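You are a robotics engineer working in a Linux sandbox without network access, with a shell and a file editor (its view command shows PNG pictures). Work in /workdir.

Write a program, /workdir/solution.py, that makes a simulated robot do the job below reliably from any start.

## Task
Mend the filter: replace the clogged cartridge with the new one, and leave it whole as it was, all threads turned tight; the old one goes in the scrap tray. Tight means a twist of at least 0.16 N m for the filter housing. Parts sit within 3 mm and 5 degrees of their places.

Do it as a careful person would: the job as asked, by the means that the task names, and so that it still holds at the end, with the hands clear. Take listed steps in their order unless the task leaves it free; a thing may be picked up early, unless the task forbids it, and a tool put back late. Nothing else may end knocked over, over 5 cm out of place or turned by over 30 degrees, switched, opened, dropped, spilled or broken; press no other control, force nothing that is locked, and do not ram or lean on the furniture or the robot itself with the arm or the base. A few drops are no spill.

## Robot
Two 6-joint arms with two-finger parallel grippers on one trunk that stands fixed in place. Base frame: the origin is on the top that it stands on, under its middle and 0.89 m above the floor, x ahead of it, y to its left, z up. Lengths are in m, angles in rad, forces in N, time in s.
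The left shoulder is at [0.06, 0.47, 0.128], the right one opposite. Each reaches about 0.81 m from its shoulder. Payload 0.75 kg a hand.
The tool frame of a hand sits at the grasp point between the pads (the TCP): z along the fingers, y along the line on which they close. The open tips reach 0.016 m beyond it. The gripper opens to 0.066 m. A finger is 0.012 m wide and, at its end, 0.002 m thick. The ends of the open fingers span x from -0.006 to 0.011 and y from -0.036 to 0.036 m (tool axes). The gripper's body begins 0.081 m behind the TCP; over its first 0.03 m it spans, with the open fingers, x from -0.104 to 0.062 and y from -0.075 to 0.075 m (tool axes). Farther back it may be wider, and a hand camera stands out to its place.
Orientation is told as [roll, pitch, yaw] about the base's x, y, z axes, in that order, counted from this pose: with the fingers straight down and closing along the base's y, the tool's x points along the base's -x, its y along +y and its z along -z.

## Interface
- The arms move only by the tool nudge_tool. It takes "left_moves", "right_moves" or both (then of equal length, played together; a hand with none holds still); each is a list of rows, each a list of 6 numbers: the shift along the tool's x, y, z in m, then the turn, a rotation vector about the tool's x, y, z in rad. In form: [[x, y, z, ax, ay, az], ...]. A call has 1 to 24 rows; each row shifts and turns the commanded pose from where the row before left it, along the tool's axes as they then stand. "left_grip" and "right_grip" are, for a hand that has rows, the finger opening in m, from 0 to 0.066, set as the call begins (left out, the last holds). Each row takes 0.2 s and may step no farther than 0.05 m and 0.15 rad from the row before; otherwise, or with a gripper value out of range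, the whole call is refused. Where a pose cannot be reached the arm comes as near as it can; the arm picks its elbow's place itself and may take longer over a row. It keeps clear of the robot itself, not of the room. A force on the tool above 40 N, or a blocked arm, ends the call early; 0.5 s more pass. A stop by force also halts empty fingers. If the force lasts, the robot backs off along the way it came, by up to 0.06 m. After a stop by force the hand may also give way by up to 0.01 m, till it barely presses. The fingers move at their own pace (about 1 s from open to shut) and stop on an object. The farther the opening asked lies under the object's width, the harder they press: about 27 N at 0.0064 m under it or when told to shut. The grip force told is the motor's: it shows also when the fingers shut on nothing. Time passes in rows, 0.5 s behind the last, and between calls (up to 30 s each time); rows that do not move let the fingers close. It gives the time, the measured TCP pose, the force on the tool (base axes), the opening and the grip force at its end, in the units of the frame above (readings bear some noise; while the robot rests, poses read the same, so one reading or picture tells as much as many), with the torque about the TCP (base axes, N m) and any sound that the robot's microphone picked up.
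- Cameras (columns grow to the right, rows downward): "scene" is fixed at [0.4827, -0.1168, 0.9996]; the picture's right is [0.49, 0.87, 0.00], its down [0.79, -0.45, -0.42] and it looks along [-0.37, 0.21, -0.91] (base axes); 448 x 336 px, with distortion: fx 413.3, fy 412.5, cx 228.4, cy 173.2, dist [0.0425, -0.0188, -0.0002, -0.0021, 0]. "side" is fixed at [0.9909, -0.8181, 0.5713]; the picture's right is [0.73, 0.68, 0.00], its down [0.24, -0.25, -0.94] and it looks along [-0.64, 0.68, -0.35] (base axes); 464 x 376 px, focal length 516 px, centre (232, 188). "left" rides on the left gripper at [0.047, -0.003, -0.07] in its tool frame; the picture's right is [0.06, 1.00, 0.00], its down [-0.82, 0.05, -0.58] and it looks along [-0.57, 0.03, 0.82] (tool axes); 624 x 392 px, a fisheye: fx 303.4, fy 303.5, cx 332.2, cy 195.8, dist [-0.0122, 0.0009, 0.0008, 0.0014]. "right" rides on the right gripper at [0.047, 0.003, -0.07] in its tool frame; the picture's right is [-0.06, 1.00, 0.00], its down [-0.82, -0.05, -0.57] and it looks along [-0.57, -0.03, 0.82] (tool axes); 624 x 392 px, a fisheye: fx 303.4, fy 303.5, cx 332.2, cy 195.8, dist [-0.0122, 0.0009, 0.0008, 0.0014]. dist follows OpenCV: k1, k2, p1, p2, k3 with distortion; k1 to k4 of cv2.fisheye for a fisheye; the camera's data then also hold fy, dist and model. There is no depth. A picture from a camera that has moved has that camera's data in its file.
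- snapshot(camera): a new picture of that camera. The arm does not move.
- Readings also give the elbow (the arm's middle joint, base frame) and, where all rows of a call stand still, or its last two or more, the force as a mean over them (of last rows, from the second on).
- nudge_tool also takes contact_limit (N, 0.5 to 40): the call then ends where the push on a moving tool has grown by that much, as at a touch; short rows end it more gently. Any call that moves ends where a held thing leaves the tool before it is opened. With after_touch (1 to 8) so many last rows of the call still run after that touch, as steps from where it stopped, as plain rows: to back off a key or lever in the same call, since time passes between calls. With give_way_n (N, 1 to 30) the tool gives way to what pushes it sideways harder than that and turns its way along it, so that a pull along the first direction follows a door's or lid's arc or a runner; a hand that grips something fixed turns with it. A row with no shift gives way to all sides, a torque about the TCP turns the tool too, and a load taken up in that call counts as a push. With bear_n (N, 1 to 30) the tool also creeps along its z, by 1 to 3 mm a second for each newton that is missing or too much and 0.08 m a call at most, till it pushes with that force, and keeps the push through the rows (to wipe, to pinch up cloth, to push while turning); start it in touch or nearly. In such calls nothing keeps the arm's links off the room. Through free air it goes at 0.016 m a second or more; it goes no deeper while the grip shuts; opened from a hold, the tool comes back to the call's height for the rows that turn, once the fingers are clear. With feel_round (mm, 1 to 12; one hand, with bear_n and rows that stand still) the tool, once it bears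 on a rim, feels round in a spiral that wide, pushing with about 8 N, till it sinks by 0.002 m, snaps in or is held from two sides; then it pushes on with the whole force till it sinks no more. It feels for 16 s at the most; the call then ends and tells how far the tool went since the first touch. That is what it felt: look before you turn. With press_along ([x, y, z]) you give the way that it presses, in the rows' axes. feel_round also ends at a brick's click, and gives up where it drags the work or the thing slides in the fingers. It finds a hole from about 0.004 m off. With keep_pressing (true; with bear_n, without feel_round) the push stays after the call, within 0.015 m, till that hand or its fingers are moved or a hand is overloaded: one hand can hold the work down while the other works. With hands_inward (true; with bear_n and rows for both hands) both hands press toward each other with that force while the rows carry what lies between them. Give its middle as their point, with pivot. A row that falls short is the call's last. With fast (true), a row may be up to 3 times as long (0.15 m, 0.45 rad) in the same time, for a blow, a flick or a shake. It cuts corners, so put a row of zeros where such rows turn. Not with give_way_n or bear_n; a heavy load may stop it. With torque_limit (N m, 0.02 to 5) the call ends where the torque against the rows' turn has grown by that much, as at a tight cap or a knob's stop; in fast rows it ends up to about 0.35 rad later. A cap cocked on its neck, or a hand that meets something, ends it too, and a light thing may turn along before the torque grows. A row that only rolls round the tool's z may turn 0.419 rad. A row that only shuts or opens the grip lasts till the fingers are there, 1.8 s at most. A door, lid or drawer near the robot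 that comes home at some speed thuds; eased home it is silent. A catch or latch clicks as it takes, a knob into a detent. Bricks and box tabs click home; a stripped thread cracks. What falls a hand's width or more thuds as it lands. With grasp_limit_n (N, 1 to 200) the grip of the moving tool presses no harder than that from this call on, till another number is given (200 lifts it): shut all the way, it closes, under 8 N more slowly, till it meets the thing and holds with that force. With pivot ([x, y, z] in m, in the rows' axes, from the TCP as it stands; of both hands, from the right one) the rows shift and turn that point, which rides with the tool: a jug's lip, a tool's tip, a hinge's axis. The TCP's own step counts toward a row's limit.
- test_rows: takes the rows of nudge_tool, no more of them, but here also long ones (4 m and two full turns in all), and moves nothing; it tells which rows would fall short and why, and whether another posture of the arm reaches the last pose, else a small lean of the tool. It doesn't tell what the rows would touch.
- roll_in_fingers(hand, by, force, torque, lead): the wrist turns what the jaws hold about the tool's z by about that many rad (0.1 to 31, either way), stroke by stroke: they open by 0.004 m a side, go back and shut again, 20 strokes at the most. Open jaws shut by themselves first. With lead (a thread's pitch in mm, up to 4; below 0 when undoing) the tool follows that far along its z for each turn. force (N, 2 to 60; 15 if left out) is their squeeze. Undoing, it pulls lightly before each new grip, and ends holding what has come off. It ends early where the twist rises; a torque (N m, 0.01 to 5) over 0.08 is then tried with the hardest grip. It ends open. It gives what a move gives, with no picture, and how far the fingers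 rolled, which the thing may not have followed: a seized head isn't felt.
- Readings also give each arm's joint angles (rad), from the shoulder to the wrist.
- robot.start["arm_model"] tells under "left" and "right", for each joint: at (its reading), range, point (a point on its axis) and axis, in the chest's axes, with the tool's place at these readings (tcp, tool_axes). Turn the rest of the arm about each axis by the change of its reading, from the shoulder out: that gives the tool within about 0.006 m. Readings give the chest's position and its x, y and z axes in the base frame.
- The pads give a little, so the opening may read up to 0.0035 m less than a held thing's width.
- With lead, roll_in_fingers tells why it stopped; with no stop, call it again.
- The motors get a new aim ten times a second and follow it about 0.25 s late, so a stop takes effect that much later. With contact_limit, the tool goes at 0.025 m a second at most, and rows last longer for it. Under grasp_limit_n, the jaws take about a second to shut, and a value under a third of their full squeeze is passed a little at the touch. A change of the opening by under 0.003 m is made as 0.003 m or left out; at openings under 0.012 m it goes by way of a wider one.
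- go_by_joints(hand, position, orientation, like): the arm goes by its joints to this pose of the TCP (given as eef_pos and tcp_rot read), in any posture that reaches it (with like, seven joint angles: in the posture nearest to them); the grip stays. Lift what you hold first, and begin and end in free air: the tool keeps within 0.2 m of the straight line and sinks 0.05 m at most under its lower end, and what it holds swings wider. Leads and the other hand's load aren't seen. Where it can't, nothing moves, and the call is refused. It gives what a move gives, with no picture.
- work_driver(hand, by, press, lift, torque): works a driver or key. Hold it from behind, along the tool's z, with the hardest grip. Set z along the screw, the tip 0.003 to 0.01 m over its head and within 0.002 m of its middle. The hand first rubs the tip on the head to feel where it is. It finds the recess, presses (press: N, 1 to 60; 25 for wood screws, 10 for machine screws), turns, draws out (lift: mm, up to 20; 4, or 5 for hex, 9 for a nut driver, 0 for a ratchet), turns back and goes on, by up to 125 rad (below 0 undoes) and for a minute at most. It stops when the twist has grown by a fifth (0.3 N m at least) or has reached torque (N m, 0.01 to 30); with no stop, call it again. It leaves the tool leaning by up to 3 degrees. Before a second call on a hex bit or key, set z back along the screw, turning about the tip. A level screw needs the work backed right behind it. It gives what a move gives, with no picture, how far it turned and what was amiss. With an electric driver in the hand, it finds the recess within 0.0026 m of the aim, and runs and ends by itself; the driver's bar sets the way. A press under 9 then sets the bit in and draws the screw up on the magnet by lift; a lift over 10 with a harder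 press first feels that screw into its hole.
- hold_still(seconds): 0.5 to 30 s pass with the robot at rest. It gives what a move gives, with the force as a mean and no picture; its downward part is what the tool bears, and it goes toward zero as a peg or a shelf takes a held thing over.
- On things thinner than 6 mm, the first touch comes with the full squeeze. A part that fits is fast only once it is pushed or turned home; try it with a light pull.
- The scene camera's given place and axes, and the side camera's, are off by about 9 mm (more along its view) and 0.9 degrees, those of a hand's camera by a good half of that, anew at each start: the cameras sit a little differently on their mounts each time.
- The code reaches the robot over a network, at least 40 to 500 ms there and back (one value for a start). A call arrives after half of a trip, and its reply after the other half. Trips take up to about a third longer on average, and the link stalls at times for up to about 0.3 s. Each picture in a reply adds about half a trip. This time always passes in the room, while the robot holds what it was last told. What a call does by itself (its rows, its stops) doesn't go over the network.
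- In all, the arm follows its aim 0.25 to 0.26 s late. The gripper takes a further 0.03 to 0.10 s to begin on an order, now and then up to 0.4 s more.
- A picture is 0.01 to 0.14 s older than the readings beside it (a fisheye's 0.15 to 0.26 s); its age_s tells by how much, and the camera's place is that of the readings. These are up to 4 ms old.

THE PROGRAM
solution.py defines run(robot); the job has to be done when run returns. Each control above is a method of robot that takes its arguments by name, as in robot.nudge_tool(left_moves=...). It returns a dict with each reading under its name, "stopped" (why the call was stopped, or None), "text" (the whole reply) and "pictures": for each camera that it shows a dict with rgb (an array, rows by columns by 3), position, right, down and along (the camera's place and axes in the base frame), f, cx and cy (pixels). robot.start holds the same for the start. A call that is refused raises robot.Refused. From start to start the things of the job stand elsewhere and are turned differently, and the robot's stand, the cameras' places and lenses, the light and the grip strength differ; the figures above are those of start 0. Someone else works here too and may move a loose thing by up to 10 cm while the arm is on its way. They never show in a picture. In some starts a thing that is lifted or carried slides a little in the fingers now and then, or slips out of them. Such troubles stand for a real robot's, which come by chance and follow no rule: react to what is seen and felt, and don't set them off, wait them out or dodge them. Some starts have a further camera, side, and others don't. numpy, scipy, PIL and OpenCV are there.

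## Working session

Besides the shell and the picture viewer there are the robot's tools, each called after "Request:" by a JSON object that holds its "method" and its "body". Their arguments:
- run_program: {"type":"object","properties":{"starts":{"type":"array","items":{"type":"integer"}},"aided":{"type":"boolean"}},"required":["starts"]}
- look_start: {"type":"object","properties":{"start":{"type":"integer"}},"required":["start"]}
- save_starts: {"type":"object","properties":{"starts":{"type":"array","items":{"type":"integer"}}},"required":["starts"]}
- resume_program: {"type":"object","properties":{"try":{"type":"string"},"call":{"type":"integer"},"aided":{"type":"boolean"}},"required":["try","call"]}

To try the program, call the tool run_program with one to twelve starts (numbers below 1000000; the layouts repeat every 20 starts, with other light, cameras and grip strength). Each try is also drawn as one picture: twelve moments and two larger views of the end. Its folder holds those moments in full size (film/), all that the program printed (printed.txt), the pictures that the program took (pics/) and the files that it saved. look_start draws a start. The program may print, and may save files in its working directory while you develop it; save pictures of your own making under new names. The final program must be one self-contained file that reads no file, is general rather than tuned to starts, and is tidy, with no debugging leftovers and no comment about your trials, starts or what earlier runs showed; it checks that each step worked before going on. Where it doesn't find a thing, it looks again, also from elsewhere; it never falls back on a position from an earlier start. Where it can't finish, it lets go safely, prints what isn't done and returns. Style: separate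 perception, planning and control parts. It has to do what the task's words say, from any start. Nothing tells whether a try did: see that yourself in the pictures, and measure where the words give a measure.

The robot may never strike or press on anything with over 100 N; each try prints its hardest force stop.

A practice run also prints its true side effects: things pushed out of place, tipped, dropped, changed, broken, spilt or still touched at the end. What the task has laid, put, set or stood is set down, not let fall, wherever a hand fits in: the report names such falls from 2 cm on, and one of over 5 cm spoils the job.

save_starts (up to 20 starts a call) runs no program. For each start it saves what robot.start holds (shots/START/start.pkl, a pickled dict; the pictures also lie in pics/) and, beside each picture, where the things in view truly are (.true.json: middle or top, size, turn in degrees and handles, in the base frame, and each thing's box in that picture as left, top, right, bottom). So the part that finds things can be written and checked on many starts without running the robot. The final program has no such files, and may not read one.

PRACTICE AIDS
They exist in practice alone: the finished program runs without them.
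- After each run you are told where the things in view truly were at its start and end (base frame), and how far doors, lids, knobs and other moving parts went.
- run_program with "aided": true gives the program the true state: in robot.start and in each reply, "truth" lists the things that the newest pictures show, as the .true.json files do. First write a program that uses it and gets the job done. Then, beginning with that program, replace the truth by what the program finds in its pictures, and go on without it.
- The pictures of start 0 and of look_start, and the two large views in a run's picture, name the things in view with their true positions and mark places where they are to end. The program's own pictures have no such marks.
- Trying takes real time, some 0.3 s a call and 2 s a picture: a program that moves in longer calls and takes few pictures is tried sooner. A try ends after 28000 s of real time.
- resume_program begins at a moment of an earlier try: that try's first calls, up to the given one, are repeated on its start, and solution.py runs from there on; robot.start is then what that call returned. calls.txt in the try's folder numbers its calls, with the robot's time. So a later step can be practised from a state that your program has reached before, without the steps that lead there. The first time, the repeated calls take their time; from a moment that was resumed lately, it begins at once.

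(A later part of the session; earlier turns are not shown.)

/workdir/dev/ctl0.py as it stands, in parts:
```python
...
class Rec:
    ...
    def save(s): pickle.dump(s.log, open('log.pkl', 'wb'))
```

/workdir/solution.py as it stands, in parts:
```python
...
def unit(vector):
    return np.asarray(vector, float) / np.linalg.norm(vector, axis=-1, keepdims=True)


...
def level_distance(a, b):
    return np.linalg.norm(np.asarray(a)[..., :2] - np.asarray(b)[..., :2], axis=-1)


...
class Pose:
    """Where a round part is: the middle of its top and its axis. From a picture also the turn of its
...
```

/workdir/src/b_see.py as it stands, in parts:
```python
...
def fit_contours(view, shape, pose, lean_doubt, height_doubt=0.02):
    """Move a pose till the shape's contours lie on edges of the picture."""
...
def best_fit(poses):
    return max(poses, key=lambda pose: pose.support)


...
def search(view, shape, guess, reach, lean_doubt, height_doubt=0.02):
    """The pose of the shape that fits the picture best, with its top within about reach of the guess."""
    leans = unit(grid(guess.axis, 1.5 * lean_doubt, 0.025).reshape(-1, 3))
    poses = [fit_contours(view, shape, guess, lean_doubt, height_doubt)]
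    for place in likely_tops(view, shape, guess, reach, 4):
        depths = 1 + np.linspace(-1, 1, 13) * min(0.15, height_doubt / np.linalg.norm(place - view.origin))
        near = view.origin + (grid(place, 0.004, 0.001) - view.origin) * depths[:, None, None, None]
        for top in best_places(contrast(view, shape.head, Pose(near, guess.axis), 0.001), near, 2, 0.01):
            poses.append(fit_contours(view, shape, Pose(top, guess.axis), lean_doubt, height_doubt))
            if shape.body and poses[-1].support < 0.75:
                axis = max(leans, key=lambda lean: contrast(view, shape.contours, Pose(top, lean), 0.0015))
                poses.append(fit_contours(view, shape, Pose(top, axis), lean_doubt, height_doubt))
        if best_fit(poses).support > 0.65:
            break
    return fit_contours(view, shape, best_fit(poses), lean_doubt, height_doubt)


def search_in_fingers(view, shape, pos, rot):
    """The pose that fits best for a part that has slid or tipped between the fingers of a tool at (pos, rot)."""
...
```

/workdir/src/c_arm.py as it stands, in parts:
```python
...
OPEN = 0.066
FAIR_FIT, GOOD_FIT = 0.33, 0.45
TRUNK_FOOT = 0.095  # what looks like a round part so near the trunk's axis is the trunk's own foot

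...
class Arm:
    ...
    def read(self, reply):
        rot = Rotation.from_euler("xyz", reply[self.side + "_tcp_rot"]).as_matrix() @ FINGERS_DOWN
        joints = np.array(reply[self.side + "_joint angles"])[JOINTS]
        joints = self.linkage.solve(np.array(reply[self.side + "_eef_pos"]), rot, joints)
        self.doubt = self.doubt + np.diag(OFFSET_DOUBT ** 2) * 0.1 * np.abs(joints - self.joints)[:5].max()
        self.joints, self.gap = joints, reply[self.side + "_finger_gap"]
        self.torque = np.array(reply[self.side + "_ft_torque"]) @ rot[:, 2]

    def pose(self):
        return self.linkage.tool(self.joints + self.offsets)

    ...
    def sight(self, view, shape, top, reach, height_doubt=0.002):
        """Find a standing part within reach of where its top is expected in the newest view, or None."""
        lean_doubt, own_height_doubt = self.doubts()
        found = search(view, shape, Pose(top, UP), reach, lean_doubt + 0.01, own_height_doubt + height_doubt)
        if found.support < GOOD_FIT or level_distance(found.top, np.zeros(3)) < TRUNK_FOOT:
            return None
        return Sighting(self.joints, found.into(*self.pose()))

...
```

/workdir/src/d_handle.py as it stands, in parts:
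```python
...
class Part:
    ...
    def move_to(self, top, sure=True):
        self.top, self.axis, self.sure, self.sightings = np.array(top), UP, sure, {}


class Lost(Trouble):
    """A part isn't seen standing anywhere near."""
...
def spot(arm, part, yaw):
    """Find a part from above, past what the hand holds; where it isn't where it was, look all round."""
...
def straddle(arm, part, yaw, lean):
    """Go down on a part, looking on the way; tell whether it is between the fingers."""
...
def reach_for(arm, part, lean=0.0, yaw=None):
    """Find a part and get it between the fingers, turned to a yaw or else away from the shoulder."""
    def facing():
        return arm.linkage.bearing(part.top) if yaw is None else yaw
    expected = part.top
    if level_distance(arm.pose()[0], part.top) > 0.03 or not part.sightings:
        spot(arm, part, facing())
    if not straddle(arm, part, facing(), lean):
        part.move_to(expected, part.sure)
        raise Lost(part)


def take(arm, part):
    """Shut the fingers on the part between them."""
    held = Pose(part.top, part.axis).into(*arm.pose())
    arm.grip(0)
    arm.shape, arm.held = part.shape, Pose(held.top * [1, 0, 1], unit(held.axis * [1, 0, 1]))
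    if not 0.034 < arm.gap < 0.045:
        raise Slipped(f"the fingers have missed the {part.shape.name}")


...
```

```bash
cd /workdir; python - <<'E'
p='src/b_see.py'; s=open(p).read()
old='''    return fit_contours(view, shape, best_fit(poses), lean_doubt, height_doubt)


def search_in_fingers'''
new='''    poses = [fit_contours(view, shape, best_fit(poses), lean_doubt, height_doubt)]
    if poses[0].support < 0.55:
        tops = poses[0].top + np.outer([-0.004, -0.002, 0.002, 0.004], unit(poses[0].top - view.origin))
        poses += [fit_contours(view, shape, Pose(top, guess.axis), lean_doubt, height_doubt) for top in tops]
    return best_fit(poses)


def search_in_fingers'''
assert old in s; open(p,'w').write(s.replace(old,new))
p='src/c_arm.py'; s=open(p).read()
s=s.replace("FAIR_FIT, GOOD_FIT = 0.33, 0.45\n","FAIR_FIT, NEAR_FIT, GOOD_FIT = 0.33, 0.4, 0.45  # support needed for a hint, for what is closely expected, and else\n")
old="        if found.support < GOOD_FIT or level_distance(found.top, np.zeros(3)) < TRUNK_FOOT:\n"
new="        needed = NEAR_FIT if reach < 0.02 else GOOD_FIT\n        if found.support < needed or level_distance(found.top, np.zeros(3)) < TRUNK_FOOT:\n"
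assert old in s; open(p,'w').write(s.replace(old,new))
p='src/d_handle.py'; s=open(p).read()
old=s[s.index("    expected = part.top\n"):s.index("def take(arm, part)")]
new='''    expected = part.top
    for _ in range(2):
        if level_distance(arm.pose()[0], part.top) > 0.03 or not part.sightings:
            spot(arm, part, facing())
        if straddle(arm, part, facing(), lean):
            return
        part.move_to(expected, part.sure)
    raise Lost(part)


'''
open(p,'w').write(s.replace(old,new))
E
./build.sh; python -c "import solution"; awk 'length>120' solution.py; python -m pyflakes solution.py 2>&1 | head -3; grep -n "SLIP" -A12 runs/038_start6[1456]/trace.txt | cut -c1-210 | grep -vE "offs" | head -60
```

```text
1393 solution.py
python3.13: No module named pyflakes
runs/038_start61/trace.txt:109:#100 t185.2 SLIP the housing has slipped out of the fingers [137.5, 32.0, 233.6]  stopped in row 5 (left hand): the held thing left the tool; the commanded pose is now the measure
runs/038_start61/trace.txt-110-!!!!! TROUBLE the housing has slipped out of the fingers
runs/038_start61/trace.txt-111-#101 t187 l let_go/release/grip n1 0.066  p [138.4, 31.7, 233.7] gap 65.6 Fz -0.4 Tz 0.02  
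runs/038_start61/trace.txt-112-#102 t189 l let_go/release/go n7   p [137.6, 31.6, 276.6] gap 65.6 Fz -5.3 Tz -0.08  
runs/038_start61/trace.txt-113-#103 t190 l attempt/free_hands/grip n1 0.066  p [137.6, 31.5, 276.7] gap 65.6 Fz -5.5 Tz -0.09  
runs/038_start61/trace.txt-114-#104 t192 l attempt/free_hands/go n4   p [137.6, 31.3, 277.0] gap 65.6 Fz -5.2 Tz -0.09  
runs/038_start61/trace.txt-115-#105 t193 r attempt/free_hands/grip n1 0.066  p [297.1, -422.4, 332.7] gap 66.0 Fz 0.1 Tz -0.03  
runs/038_start61/trace.txt-116-#106 t195 r attempt/free_hands/go n4   p [297.1, -422.4, 332.7] gap 66.0 Fz -0.2 Tz 0.05  
runs/038_start61/trace.txt-117-===== park_housing call 106
runs/038_start61/trace.txt-118-#107 t197 l spot/travel/go n8   p [131.6, 66.1, 249.6] gap 65.6 Fz 3.6 Tz 0.03  
runs/038_start61/trace.txt-119-   pic20 fit housing r0.04 sup 0.94 top [140.0, 30.3, 170.2] d [2.4, -1.6, 0.2] ax [ 0.4 -0.7] T [0.138, 0.034, 0.102] tilt 0 yaw 44.0 err [2.0, -3.7, 0.2]
runs/038_start61/trace.txt-120-#109 t200 l reach_for/straddle/go n8   p [136.2, 46.1, 209.4] gap 65.6 Fz 2.7 Tz 0.00  
runs/038_start61/trace.txt-121-   pic21 fit housing r0.025 sup 0.89 top [139.4, 31.1, 170.9] d [-0.6, 0.8, 0.7] ax [ 0.3 -0.1] T [0.138, 0.034, 0.102] tilt 0 yaw 44.0 err [1.4, -2.9, 0.9]
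--
runs/038_start64/trace.txt:127:#115 t196.0 SLIP the housing has slipped out of the fingers [139.5, 17.7, 204.0]  stopped in row 6 (left hand): the held thing left the tool; the commanded pose is now the measure
runs/038_start64/trace.txt-128-!!!!! TROUBLE the housing has slipped out of the fingers
runs/038_start64/trace.txt-129-#116 t198 l let_go/release/grip n1 0.066  p [139.4, 17.8, 204.0] gap 66.0 Fz 0.1 Tz 0.01  
runs/038_start64/trace.txt-130-#117 t200 l let_go/release/go n8   p [138.7, 18.3, 240.4] gap 66.0 Fz -6.4 Tz 0.05  
runs/038_start64/trace.txt-131-#118 t201 l attempt/free_hands/grip n1 0.066  p [138.7, 18.2, 240.6] gap 66.0 Fz -4.4 Tz 0.03  
runs/038_start64/trace.txt-132-#119 t203 l attempt/free_hands/go n5   p [138.7, 17.9, 250.0] gap 66.0 Fz -5.8 Tz 0.02  
runs/038_start64/trace.txt-133-#120 t203 r attempt/free_hands/grip n1 0.066  p [297.4, -423.9, 334.9] gap 66.0 Fz -0.5 Tz -0.00  
runs/038_start64/trace.txt-134-#121 t205 r attempt/free_hands/go n4   p [297.4, -423.9, 334.9] gap 66.0 Fz 0.1 Tz -0.01  
runs/038_start64/trace.txt-135-===== park_housing call 121
runs/038_start64/trace.txt-136-#122 t207 l spot/travel/go n8   p [132.7, 53.2, 250.5] gap 66.0 Fz -5.2 Tz 0.10  
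runs/038_start64/trace.txt-137-   pic24 fit housing r0.04 sup 0.91 top [139.8, 12.3, 160.5] d [0.3, -5.4, -9.5] ax [ 0.3 -1.1] T [0.158, 0.025, 0.093] tilt 0 yaw 164.0 err [-18.2, -12.7, -0.5]
runs/038_start64/trace.txt-138-#124 t210 l reach_for/straddle/go n8   p [136.0, 25.8, 200.6] gap 66.0 Fz 2.8 Tz 0.00  
runs/038_start64/trace.txt-139-   pic25 fit housing r0.025 sup 0.86 top [139.7, 13.7, 160.9] d [-0.1, 1.4, 0.4] ax [ 0.1 -0.4] T [0.158, 0.025, 0.093] tilt 0 yaw 164.0 err [-18.3, -11.3, -0.1]
--
runs/038_start65/trace.txt:185:#166 t266.6 SLIP the new cartridge has slipped out of the fingers [29.1, -247.5, 215.4]  stopped in row 7 (right hand): the held thing left the tool; the commanded pose is now the
runs/038_start65/trace.txt-186-!!!!! TROUBLE the new cartridge has slipped out of the fingers
runs/038_start65/trace.txt-187-#167 t267 l attempt/free_hands/grip n1 0.066  p [302.5, 421.1, 329.5] gap 65.5 Fz -0.3 Tz 0.09  
runs/038_start65/trace.txt-188-#168 t269 l attempt/free_hands/go n4   p [302.5, 421.1, 329.5] gap 65.5 Fz -0.9 Tz 0.03  
runs/038_start65/trace.txt-189-#169 t270 r let_go/release/grip n1 0.066  p [28.8, -248.0, 215.4] gap 65.9 Fz -1.3 Tz -0.02  
runs/038_start65/trace.txt-190-#170 t272 r let_go/release/go n7   p [26.2, -249.7, 256.4] gap 65.9 Fz -4.5 Tz 0.09  
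runs/038_start65/trace.txt-191-#171 t273 r attempt/free_hands/grip n1 0.066  p [26.2, -249.6, 256.5] gap 65.9 Fz -4.6 Tz 0.10  
runs/038_start65/trace.txt-192-#172 t274 r attempt/free_hands/go n4   p [26.2, -249.5, 256.8] gap 65.9 Fz -4.4 Tz 0.10  
runs/038_start65/trace.txt-193-===== fit_new call 172
runs/038_start65/trace.txt-194-#173 t276 r spot/travel/go n6   p [-3.5, -244.3, 251.9] gap 65.9 Fz 3.5 Tz -0.08  
runs/038_start65/trace.txt-195-   pic39 fit new cartridge r0.04 sup 0.90 top [27.7, -241.3, 106.4] d [-1.4, 6.2, -2.6] ax [ 0.2 -1. ] T [0.033, -0.244, 0.057] tilt 0 yaw -80.0 err [-5.5, 3.6, -3.1]
runs/038_start65/trace.txt-196-#175 t279 r reach_for/straddle/go n9   p [11.1, -241.9, 141.3] gap 65.9 Fz 3.8 Tz -0.05  
runs/038_start65/trace.txt-197-   pic40 fit new cartridge r0.025 sup 0.88 top [28.6, -242.0, 108.0] d [0.9, -0.7, 1.6] ax [-0.2  0. ] T [0.033, -0.244, 0.057] tilt 0 yaw -80.0 err [-4.2, 2.0, -1.5]
--
runs/038_start66/trace.txt:139:#125 t232.8 SLIP the clogged cartridge has slipped out of the fingers [183.0, 33.7, 222.2]  stopped in row 5 (left hand): the held thing left the tool; the commanded pose is now t
runs/038_start66/trace.txt-140-!!!!! TROUBLE the clogged cartridge has slipped out of the fingers
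runs/038_start66/trace.txt-141-#126 t235 l let_go/release/grip n1 0.066  p [182.9, 33.2, 222.2] gap 66.0 Fz 3.4 Tz 0.02  
runs/038_start66/trace.txt-142-#127 t237 l let_go/release/go n7   p [182.0, 34.4, 265.9] gap 66.0 Fz -5.3 Tz -0.06  
runs/038_start66/trace.txt-143-#128 t238 l attempt/free_hands/grip n1 0.066  p [182.1, 34.3, 266.0] gap 66.0 Fz -5.8 Tz -0.10  
runs/038_start66/trace.txt-144-#129 t239 l attempt/free_hands/go n4   p [182.1, 34.2, 266.2] gap 66.0 Fz -5.4 Tz -0.07  
runs/038_start66/trace.txt-145-#130 t240 r attempt/free_hands/grip n1 0.066  p [297.5, -423.6, 333.1] gap 66.0 Fz -0.2 Tz -0.00  
runs/038_start66/trace.txt-146-#131 t242 r attempt/free_hands/go n4   p [297.5, -423.6, 333.1] gap 66.0 Fz 0.1 Tz -0.02  
runs/038_start66/trace.txt-147-===== scrap_old call 131
runs/038_start66/trace.txt-148-#132 t244 l spot/travel/go n6   p [171.3, 67.3, 251.2] gap 66.0 Fz 3.3 Tz -0.04  
runs/038_start66/trace.txt-149-   pic28 fit clogged cartridge r0.04 sup 0.83 top [182.4, 34.6, 131.5] d [-0.6, 0.9, 1.5] ax [-0.3  0.2] T [0.188, 0.034, 0.078] tilt 0 yaw -109.0 err [-5.4, 0.4, 1.0]
runs/038_start66/trace.txt-150-#134 t247 l reach_for/straddle/go n8   p [178.7, 49.8, 167.6] gap 66.0 Fz 2.6 Tz 0.02  
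runs/038_start66/trace.txt-151-   pic29 fit clogged cartridge r0.025 sup 0.91 top [182.9, 34.1, 129.9] d [0.5, -0.5, -1.6] ax [-0.2  0.3] T [0.188, 0.034, 0.078] tilt 0 yaw -109.0 err [-4.9, -0.2, -0.6]
```

Request:
{"method": "run_program", "body": {"starts": [212,213,214,215,216,217,218,219,220,221,222,223]}}

```text
start 212: the program ran to its end; ended at 729 s after 377 calls; force stops 0; side effects: none; picture: runs/039_start212/film.png
truly, at the start (base frame, m): water filter base middle [0.149, -0.016, 0.098], turned -103.0 degrees; new cartridge middle [0.136, -0.258, 0.057], turned -111.0 degrees; filter housing middle [0.159, 0.029, 0.093], turned -103.0 degrees; scrap top [0.085, 0.258, 0.004], turned -96.0 degrees; water filter leaflet middle [0.461, -0.09, 0.133], turned -111.0 degrees; blue saucer tray middle [0.172, -0.272, 0.006], turned -111.0 degrees; scrap tray middle [0.085, 0.258, 0.015], turned -96.0 degrees
truly, at the end (base frame, m): water filter base middle [0.149, -0.015, 0.098], turned -103.0 degrees; new cartridge middle [0.159, 0.03, 0.078], turned -29.0 degrees; filter housing middle [0.159, 0.029, 0.093], turned 28.0 degrees; clogged cartridge middle [0.084, 0.275, 0.057], turned -109.0 degrees; scrap top [0.085, 0.257, 0.004], turned -96.0 degrees; blue saucer tray middle [0.172, -0.272, 0.006], turned -111.0 degrees; scrap tray middle [0.085, 0.257, 0.015], turned -96.0 degrees
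The filter has its new cartridge and is tight; the old one is in the scrap tray.

start 213: the program ran to its end; ended at 662 s after 377 calls; force stops 0; side effects: none; picture: runs/039_start213/film.png
truly, at the start (base frame, m): water filter base middle [0.158, -0.035, 0.098], turned -108.0 degrees; new cartridge middle [0.081, -0.28, 0.057], turned -74.0 degrees; filter housing middle [0.171, 0.009, 0.093], turned -108.0 degrees; scrap top [0.17, 0.238, 0.004], turned -53.0 degrees; water filter leaflet middle [0.431, 0.035, 0.133], turned -99.0 degrees; scrap tray middle [0.17, 0.238, 0.015], turned -53.0 degrees; blue saucer tray middle [0.117, -0.27, 0.006], turned -74.0 degrees
truly, at the end (base frame, m): water filter base middle [0.158, -0.035, 0.098], turned -107.0 degrees; new cartridge middle [0.171, 0.009, 0.078], turned -2.0 degrees; filter housing middle [0.171, 0.009, 0.093], turned 18.0 degrees; clogged cartridge middle [0.17, 0.248, 0.057], turned -97.0 degrees; scrap top [0.17, 0.238, 0.004], turned -53.0 degrees; scrap tray middle [0.17, 0.238, 0.015], turned -53.0 degrees; blue saucer tray middle [0.117, -0.27, 0.006], turned -74.0 degrees
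The filter has its new cartridge and is tight; the old one is in the scrap tray.

start 214: the program ran to its end; ended at 595 s after 347 calls; force stops 0; side effects: none; picture: runs/039_start214/film.png
truly, at the start (base frame, m): water filter base middle [0.191, -0.007, 0.098], turned -104.0 degrees; new cartridge middle [0.166, -0.229, 0.057], turned -105.0 degrees; filter housing middle [0.202, 0.037, 0.093], turned -104.0 degrees; scrap top [0.157, 0.274, 0.004], turned -96.0 degrees; water filter leaflet middle [0.496, -0.145, 0.133], turned -71.0 degrees; scrap tray middle [0.157, 0.274, 0.015], turned -96.0 degrees; blue saucer tray middle [0.202, -0.239, 0.006], turned -105.0 degrees
truly, at the end (base frame, m): water filter base middle [0.191, -0.007, 0.098], turned -104.0 degrees; new cartridge middle [0.202, 0.038, 0.078], turned -32.0 degrees; filter housing middle [0.202, 0.038, 0.093], turned 26.0 degrees; clogged cartridge middle [0.17, 0.278, 0.057], turned -92.0 degrees; scrap top [0.157, 0.273, 0.004], turned -96.0 degrees; scrap tray middle [0.157, 0.273, 0.015], turned -96.0 degrees; blue saucer tray middle [0.202, -0.239, 0.006], turned -105.0 degrees; water filter leaflet middle [0.496, -0.145, 0.133], turned -71.0 degrees
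The filter has its new cartridge and is tight; the old one is in the scrap tray.

start 215: the program ran to its end; ended at 713 s after 385 calls; force stops 0; side effects: none; picture: runs/039_start215/film.png
truly, at the start (base frame, m): water filter base middle [0.216, -0.019, 0.098], turned -86.0 degrees; new cartridge middle [0.111, -0.263, 0.057], turned -70.0 degrees; filter housing middle [0.212, 0.027, 0.093], turned -86.0 degrees; scrap top [0.173, 0.266, 0.004], turned -91.0 degrees; water filter leaflet middle [0.455, 0.072, 0.133], turned -74.0 degrees; scrap tray middle [0.173, 0.266, 0.015], turned -91.0 degrees; blue saucer tray middle [0.146, -0.25, 0.006], turned -70.0 degrees
truly, at the end (base frame, m): water filter base middle [0.216, -0.019, 0.098], turned -86.0 degrees; new cartridge middle [0.212, 0.028, 0.078], turned 3.0 degrees; filter housing middle [0.212, 0.027, 0.093], turned 41.0 degrees; clogged cartridge middle [0.166, 0.24, 0.057], turned -78.0 degrees; scrap top [0.173, 0.265, 0.004], turned -91.0 degrees; scrap tray middle [0.173, 0.265, 0.015], turned -91.0 degrees; blue saucer tray middle [0.146, -0.25, 0.006], turned -70.0 degrees
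The filter has its new cartridge and is tight; the old one is in the scrap tray.

start 216: the program ran to its end; ended at 714 s after 379 calls; force stops 0; side effects: none; picture: runs/039_start216/film.png
truly, at the start (base frame, m): water filter base middle [0.184, 0.012, 0.098], turned 82.0 degrees; new cartridge middle [0.16, 0.316, 0.057], turned 123.0 degrees; filter housing middle [0.178, -0.033, 0.093], turned 82.0 degrees; scrap top [0.168, -0.267, 0.004], turned 59.0 degrees; scrap tray middle [0.168, -0.267, 0.015], turned 59.0 degrees; blue saucer tray middle [0.128, 0.295, 0.006], turned 123.0 degrees
truly, at the end (base frame, m): water filter base middle [0.184, 0.012, 0.098], turned 82.0 degrees; new cartridge middle [0.178, -0.034, 0.078], turned 46.0 degrees; filter housing middle [0.178, -0.034, 0.093], turned 174.0 degrees; clogged cartridge middle [0.165, -0.269, 0.057], turned 69.0 degrees; scrap top [0.168, -0.267, 0.004], turned 59.0 degrees; scrap tray middle [0.168, -0.267, 0.015], turned 59.0 degrees; blue saucer tray middle [0.129, 0.295, 0.006], turned 123.0 degrees
The filter has its new cartridge and is tight; the old one is in the scrap tray.

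start 217: the program ran to its end; ended at 1656 s after 676 calls; force stops 0; side effects: none; picture: runs/039_start217/film.png
truly, at the start (base frame, m): water filter base middle [0.149, -0.063, 0.098], turned -80.0 degrees; new cartridge middle [0.144, -0.287, 0.057], turned -109.0 degrees; filter housing middle [0.142, -0.018, 0.093], turned -80.0 degrees; scrap top [0.156, 0.191, 0.004], turned -77.0 degrees; water filter leaflet middle [0.445, -0.166, 0.133], turned -87.0 degrees; blue saucer tray middle [0.18, -0.299, 0.006], turned -109.0 degrees; scrap tray middle [0.156, 0.191, 0.015], turned -77.0 degrees
truly, at the end (base frame, m): water filter base middle [0.149, -0.063, 0.098], turned -80.0 degrees; new cartridge middle [0.141, -0.017, 0.078], turned 130.0 degrees; filter housing middle [0.142, -0.017, 0.093], turned 53.0 degrees; clogged cartridge middle [0.15, 0.195, 0.057], turned -72.0 degrees; scrap top [0.156, 0.191, 0.004], turned -77.0 degrees; blue saucer tray middle [0.182, -0.295, 0.006], turned -109.0 degrees; water filter leaflet middle [0.445, -0.166, 0.133], turned -87.0 degrees; scrap tray middle [0.156, 0.191, 0.015], turned -77.0 degrees
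The filter has its new cartridge and is tight; the old one is in the scrap tray.

start 218: the program ran to its end; ended at 630 s after 383 calls; force stops 0; side effects: none; picture: runs/039_start218/film.png
truly, at the start (base frame, m): water filter base middle [0.228, -0.016, 0.098], turned -52.0 degrees; new cartridge middle [0.159, -0.273, 0.057], turned -76.0 degrees; filter housing middle [0.199, 0.02, 0.093], turned -52.0 degrees; scrap top [0.113, 0.252, 0.004], turned -125.0 degrees; water filter leaflet middle [0.496, -0.002, 0.133], turned -90.0 degrees; blue saucer tray middle [0.195, -0.263, 0.006], turned -76.0 degrees; scrap tray middle [0.113, 0.252, 0.015], turned -125.0 degrees
truly, at the end (base frame, m): water filter base middle [0.228, -0.016, 0.098], turned -52.0 degrees; new cartridge middle [0.199, 0.021, 0.078], turned -2.0 degrees; filter housing middle [0.199, 0.021, 0.093], turned 82.0 degrees; clogged cartridge middle [0.124, 0.263, 0.057], turned -52.0 degrees; scrap top [0.113, 0.252, 0.004], turned -125.0 degrees; blue saucer tray middle [0.195, -0.263, 0.006], turned -76.0 degrees; scrap tray middle [0.113, 0.252, 0.015], turned -125.0 degrees
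The filter has its new cartridge and is tight; the old one is in the scrap tray.

start 219: the program ran to its end; ended at 653 s after 346 calls; force stops 0; side effects: none; picture: runs/039_start219/film.png
truly, at the start (base frame, m): water filter base middle [0.218, 0.016, 0.098], turned -93.0 degrees; new cartridge middle [0.116, -0.263, 0.057], turned -108.0 degrees; filter housing middle [0.221, 0.062, 0.093], turned -93.0 degrees; scrap top [0.072, 0.267, 0.004], turned -98.0 degrees; water filter leaflet middle [0.465, -0.047, 0.133], turned -94.0 degrees; scrap tray middle [0.072, 0.267, 0.015], turned -98.0 degrees; blue saucer tray middle [0.152, -0.275, 0.006], turned -108.0 degrees
truly, at the end (base frame, m): water filter base middle [0.218, 0.017, 0.098], turned -94.0 degrees; new cartridge middle [0.221, 0.063, 0.078], turned -33.0 degrees; filter housing middle [0.221, 0.063, 0.093], turned 40.0 degrees; clogged cartridge middle [0.059, 0.264, 0.057], turned -116.0 degrees; scrap top [0.072, 0.267, 0.004], turned -98.0 degrees; blue saucer tray middle [0.152, -0.275, 0.006], turned -108.0 degrees; scrap tray middle [0.072, 0.267, 0.015], turned -98.0 degrees; yoghurt maker base middle [0.595, 0.38, 0.653], turned -90.0 degrees
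The filter has its new cartridge and is tight; the old one is in the scrap tray.

start 220: the program ran to its end; ended at 564 s after 351 calls; force stops 0; side effects: none; picture: runs/039_start220/film.png
truly, at the start (base frame, m): water filter base middle [0.204, 0.009, 0.098], turned 99.0 degrees; new cartridge middle [0.124, 0.279, 0.057], turned 98.0 degrees; filter housing middle [0.212, -0.037, 0.093], turned 99.0 degrees; scrap top [0.075, -0.234, 0.004], turned 81.0 degrees; scrap tray middle [0.075, -0.234, 0.015], turned 81.0 degrees; blue saucer tray middle [0.086, 0.273, 0.006], turned 98.0 degrees
truly, at the end (base frame, m): water filter base middle [0.204, 0.009, 0.098], turned 100.0 degrees; new cartridge middle [0.212, -0.037, 0.078], turned 27.0 degrees; filter housing middle [0.212, -0.037, 0.093], turned -132.0 degrees; clogged cartridge middle [0.074, -0.264, 0.057], turned 116.0 degrees; scrap top [0.075, -0.234, 0.004], turned 81.0 degrees; blue saucer tray middle [0.086, 0.273, 0.006], turned 98.0 degrees; scrap tray middle [0.075, -0.234, 0.015], turned 81.0 degrees
The filter has its new cartridge and is tight; the old one is in the scrap tray.

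start 221: the program ran to its end; ended at 574 s after 355 calls; force stops 0; side effects: none; picture: runs/039_start221/film.png
truly, at the start (base frame, m): water filter base middle [0.148, -0.011, 0.098], turned -77.0 degrees; new cartridge middle [0.041, -0.251, 0.057], turned -97.0 degrees; filter housing middle [0.138, 0.034, 0.093], turned -77.0 degrees; scrap top [0.121, 0.268, 0.004], turned -68.0 degrees; water filter leaflet middle [0.368, -0.097, 0.133], turned -93.0 degrees; scrap tray middle [0.121, 0.268, 0.015], turned -68.0 degrees; blue saucer tray middle [0.079, -0.255, 0.006], turned -97.0 degrees
truly, at the end (base frame, m): water filter base middle [0.148, -0.011, 0.098], turned -77.0 degrees; new cartridge middle [0.139, 0.034, 0.078], turned -20.0 degrees; filter housing middle [0.138, 0.034, 0.093], turned 50.0 degrees; clogged cartridge middle [0.123, 0.256, 0.057], turned -71.0 degrees; scrap top [0.121, 0.268, 0.004], turned -68.0 degrees; scrap tray middle [0.121, 0.268, 0.015], turned -68.0 degrees; water filter leaflet middle [0.368, -0.097, 0.133], turned -93.0 degrees; blue saucer tray middle [0.079, -0.255, 0.006], turned -97.0 degrees
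The filter has its new cartridge and is tight; the old one is in the scrap tray.

start 222: the program ran to its end; ended at 613 s after 371 calls; force stops 0; side effects: none; picture: runs/039_start222/film.png
truly, at the start (base frame, m): water filter base middle [0.187, -0.016, 0.098], turned -121.0 degrees; new cartridge middle [0.154, -0.269, 0.057], turned -86.0 degrees; filter housing middle [0.211, 0.023, 0.093], turned -121.0 degrees; scrap top [0.196, 0.263, 0.004], turned -63.0 degrees; water filter leaflet middle [0.471, -0.076, 0.133], turned -79.0 degrees; scrap tray middle [0.196, 0.263, 0.015], turned -63.0 degrees; blue saucer tray middle [0.191, -0.266, 0.006], turned -86.0 degrees
truly, at the end (base frame, m): water filter base middle [0.188, -0.016, 0.098], turned -121.0 degrees; new cartridge middle [0.211, 0.024, 0.078], turned -7.0 degrees; filter housing middle [0.211, 0.023, 0.093], turned 0.0 degrees; clogged cartridge middle [0.172, 0.265, 0.057], turned -110.0 degrees; scrap top [0.196, 0.263, 0.004], turned -63.0 degrees; scrap tray middle [0.196, 0.263, 0.015], turned -63.0 degrees; blue saucer tray middle [0.191, -0.266, 0.006], turned -86.0 degrees
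The filter has its new cartridge and is tight; the old one is in the scrap tray.

start 223: the program ran to its end; ended at 716 s after 420 calls; force stops 0; side effects: none; picture: runs/039_start223/film.png
truly, at the start (base frame, m): water filter base middle [0.266, -0.044, 0.098], turned -78.0 degrees; new cartridge middle [0.08, -0.284, 0.057], turned -119.0 degrees; filter housing middle [0.257, 0.001, 0.093], turned -78.0 degrees; scrap top [0.081, 0.223, 0.004], turned -70.0 degrees; water filter leaflet middle [0.494, -0.125, 0.133], turned -95.0 degrees; blue saucer tray middle [0.113, -0.303, 0.006], turned -119.0 degrees; scrap tray middle [0.081, 0.223, 0.015], turned -70.0 degrees
truly, at the end (base frame, m): water filter base middle [0.266, -0.043, 0.098], turned -78.0 degrees; new cartridge middle [0.257, 0.002, 0.078], turned -62.0 degrees; filter housing middle [0.257, 0.002, 0.093], turned -73.0 degrees; clogged cartridge middle [0.086, 0.214, 0.057], turned -96.0 degrees; scrap top [0.081, 0.223, 0.004], turned -70.0 degrees; blue saucer tray middle [0.113, -0.303, 0.006], turned -119.0 degrees; scrap tray middle [0.081, 0.223, 0.015], turned -70.0 degrees; water filter leaflet middle [0.494, -0.125, 0.133], turned -95.0 degrees
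The filter has its new cartridge and is tight; the old one is in the scrap tray.
```

View /workdir/runs/039_start217/film.png

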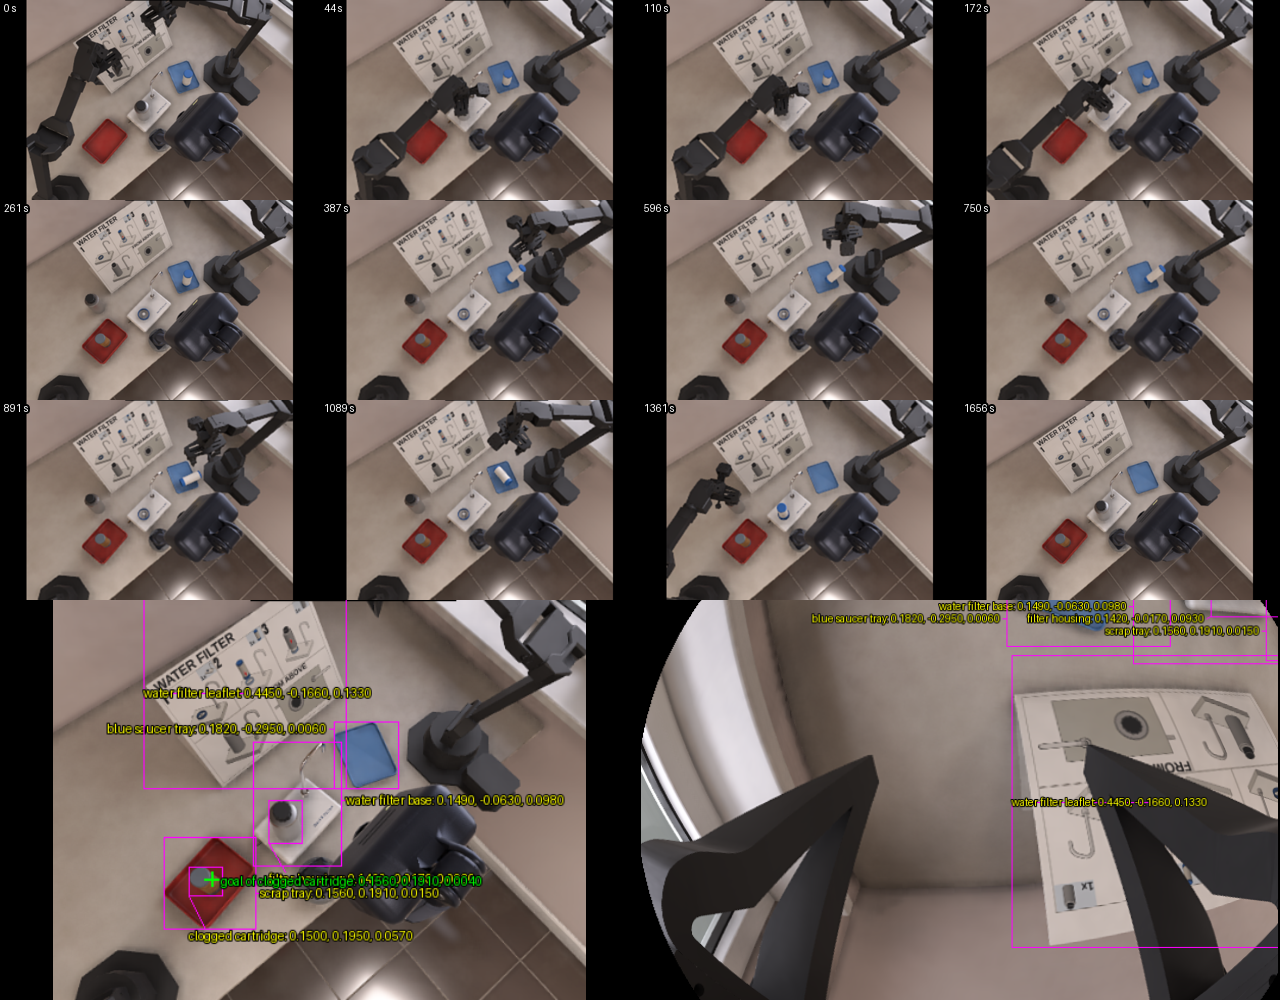

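```bash
cd /workdir; cp solution.py dev/solution_039.py; cp -r src dev/src_039; cat > dev/sheet.py <<'E'
import sys,glob,json
from PIL import Image, ImageDraw
run,a,b=sys.argv[1],int(sys.argv[2]),int(sys.argv[3])
fs=sorted(glob.glob(f'/workdir/runs/{run}/pics/*.png'))[a:b]
W,H,C=260,163,7
im=Image.new('RGB',(W*C,H*((len(fs)+C-1)//C)))
for i,f in enumerate(fs):
    p=Image.open(f).resize((W,H)); ImageDraw.Draw(p).text((3,3),f"{a+i} {f.split('/')[-1]}",fill='yellow'); im.paste(p,(i%C*W,i//C*H))
im.save(sys.argv[4] if len(sys.argv)>4 else '/workdir/v/m.png')
E
ls runs/039_start217/pics/*.png | wc -l; python dev/sheet.py 039_start217 34 83 v/m.png;  python dev/sheet.py 039_start217 83 139 v/m2.png
```

```text
135
```

View /workdir/v/m.png

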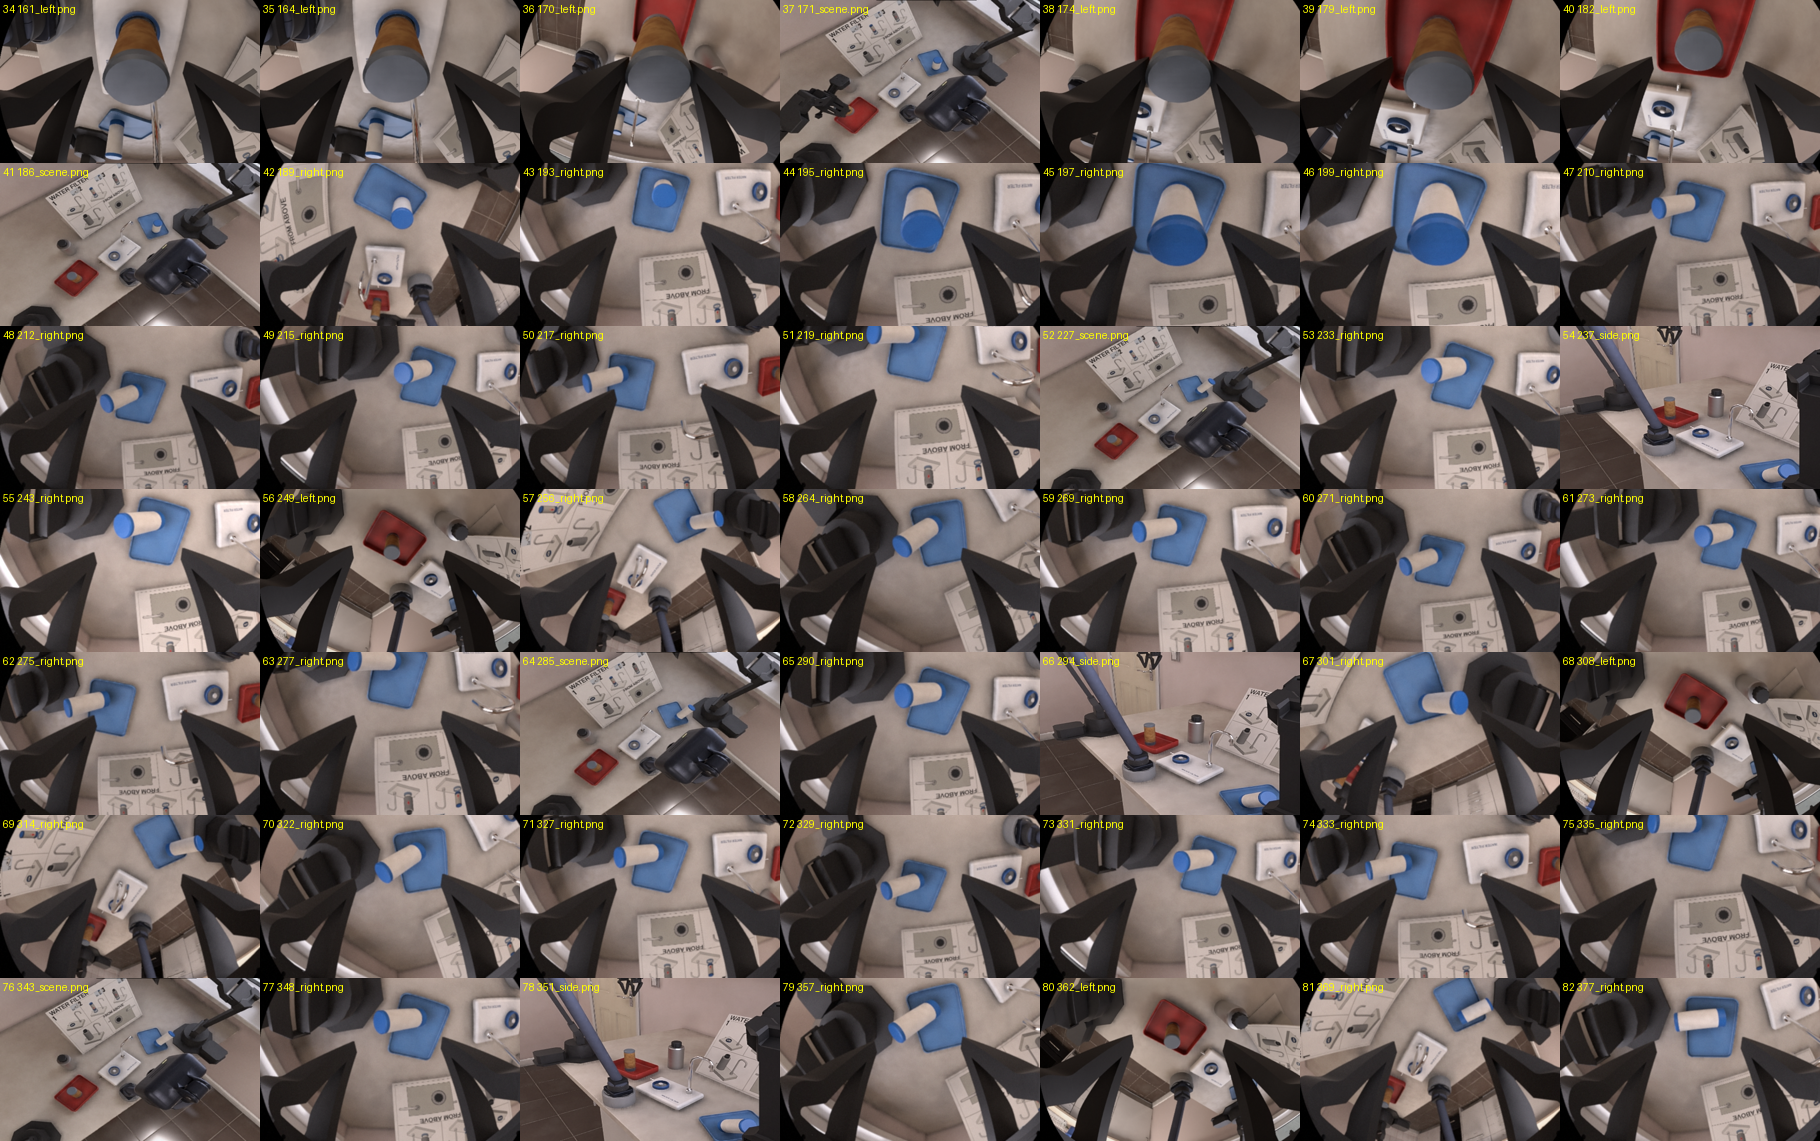

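View /workdir/v/m2.png

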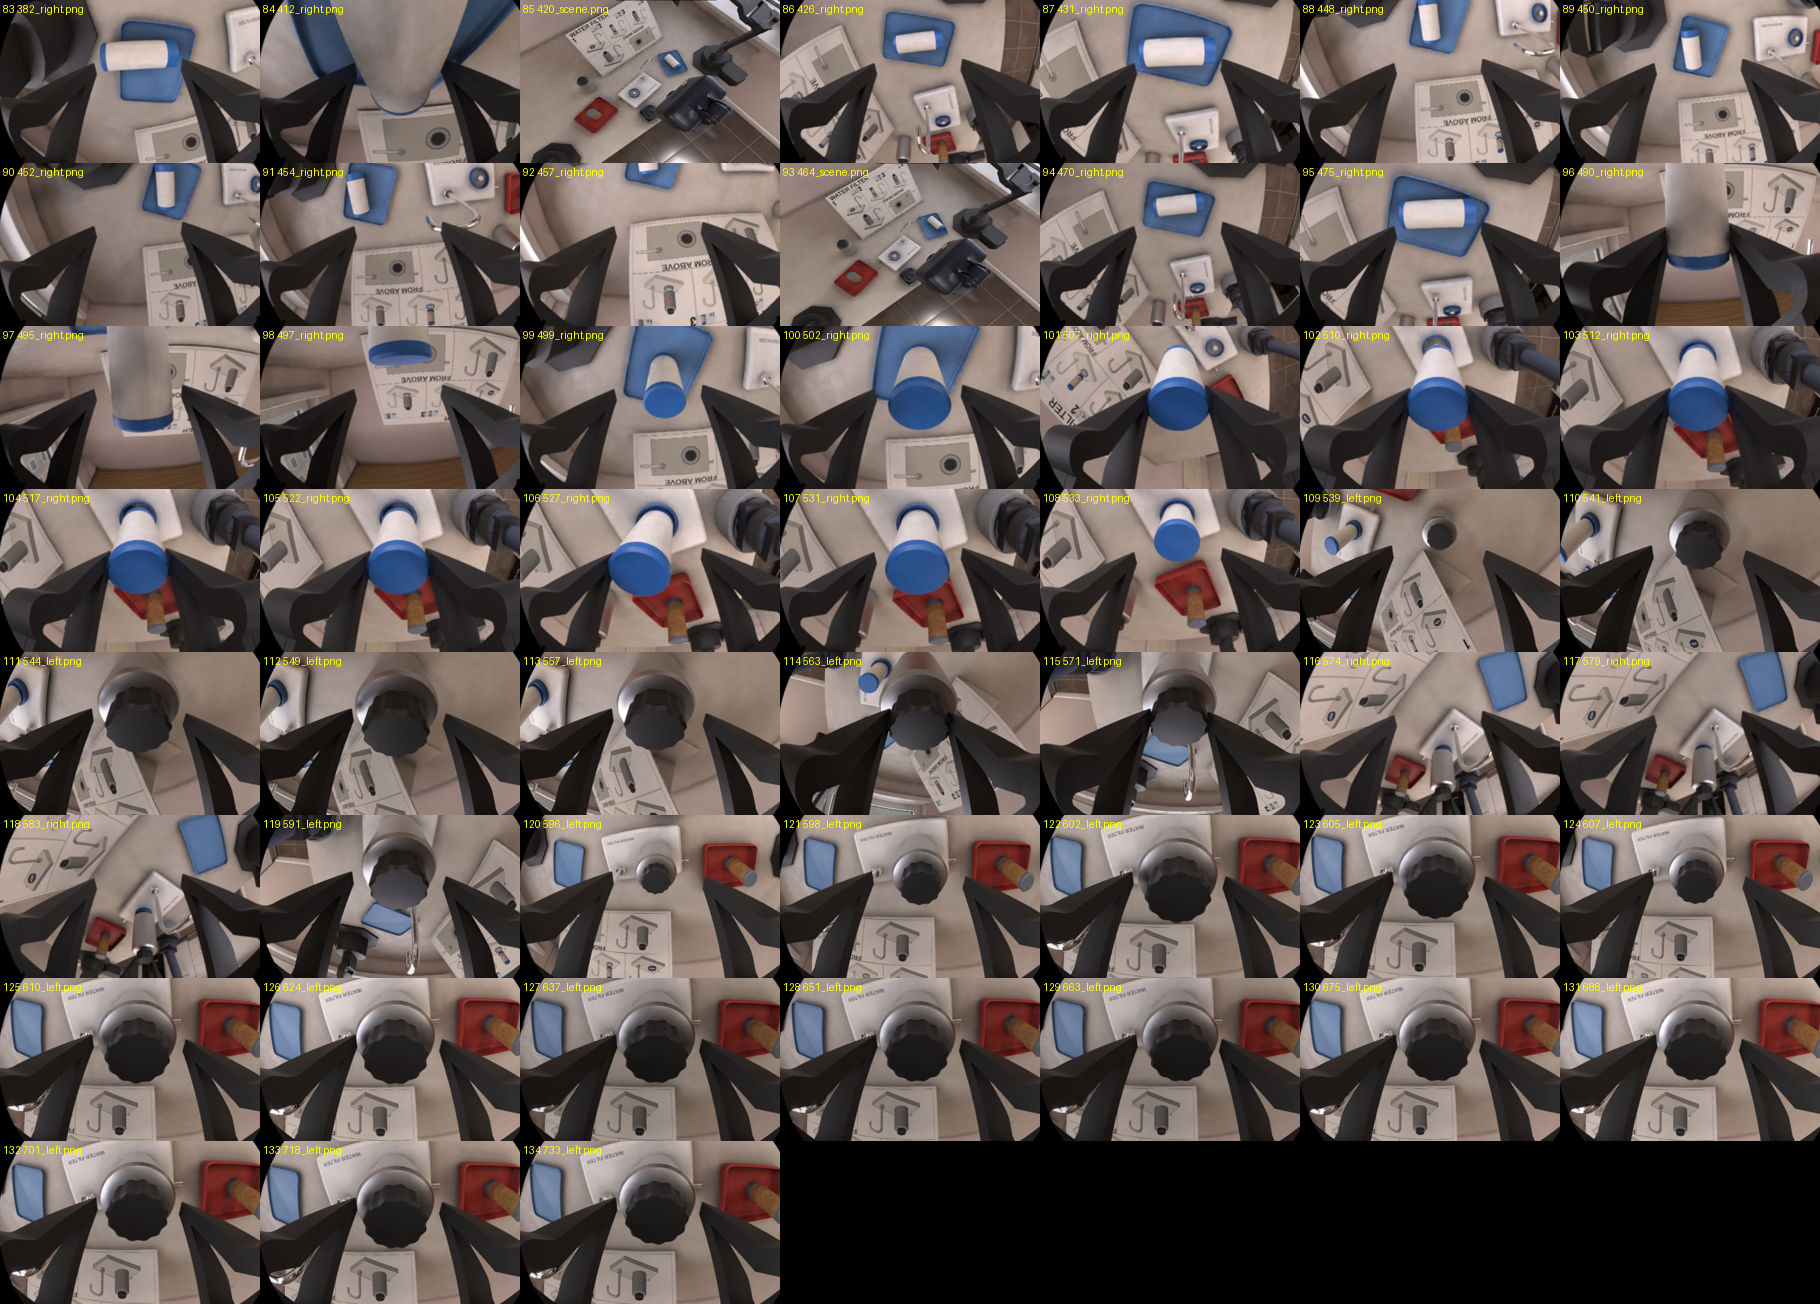

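```bash
cd /workdir; for s in 212 213 215 216 223; do echo $s $(ls runs/039_start$s/pics/*.png | wc -l); done; python dev/sheet.py 039_start223 14 84 v/m.png
```

```text
212 78
213 72
215 75
216 79
223 84
```

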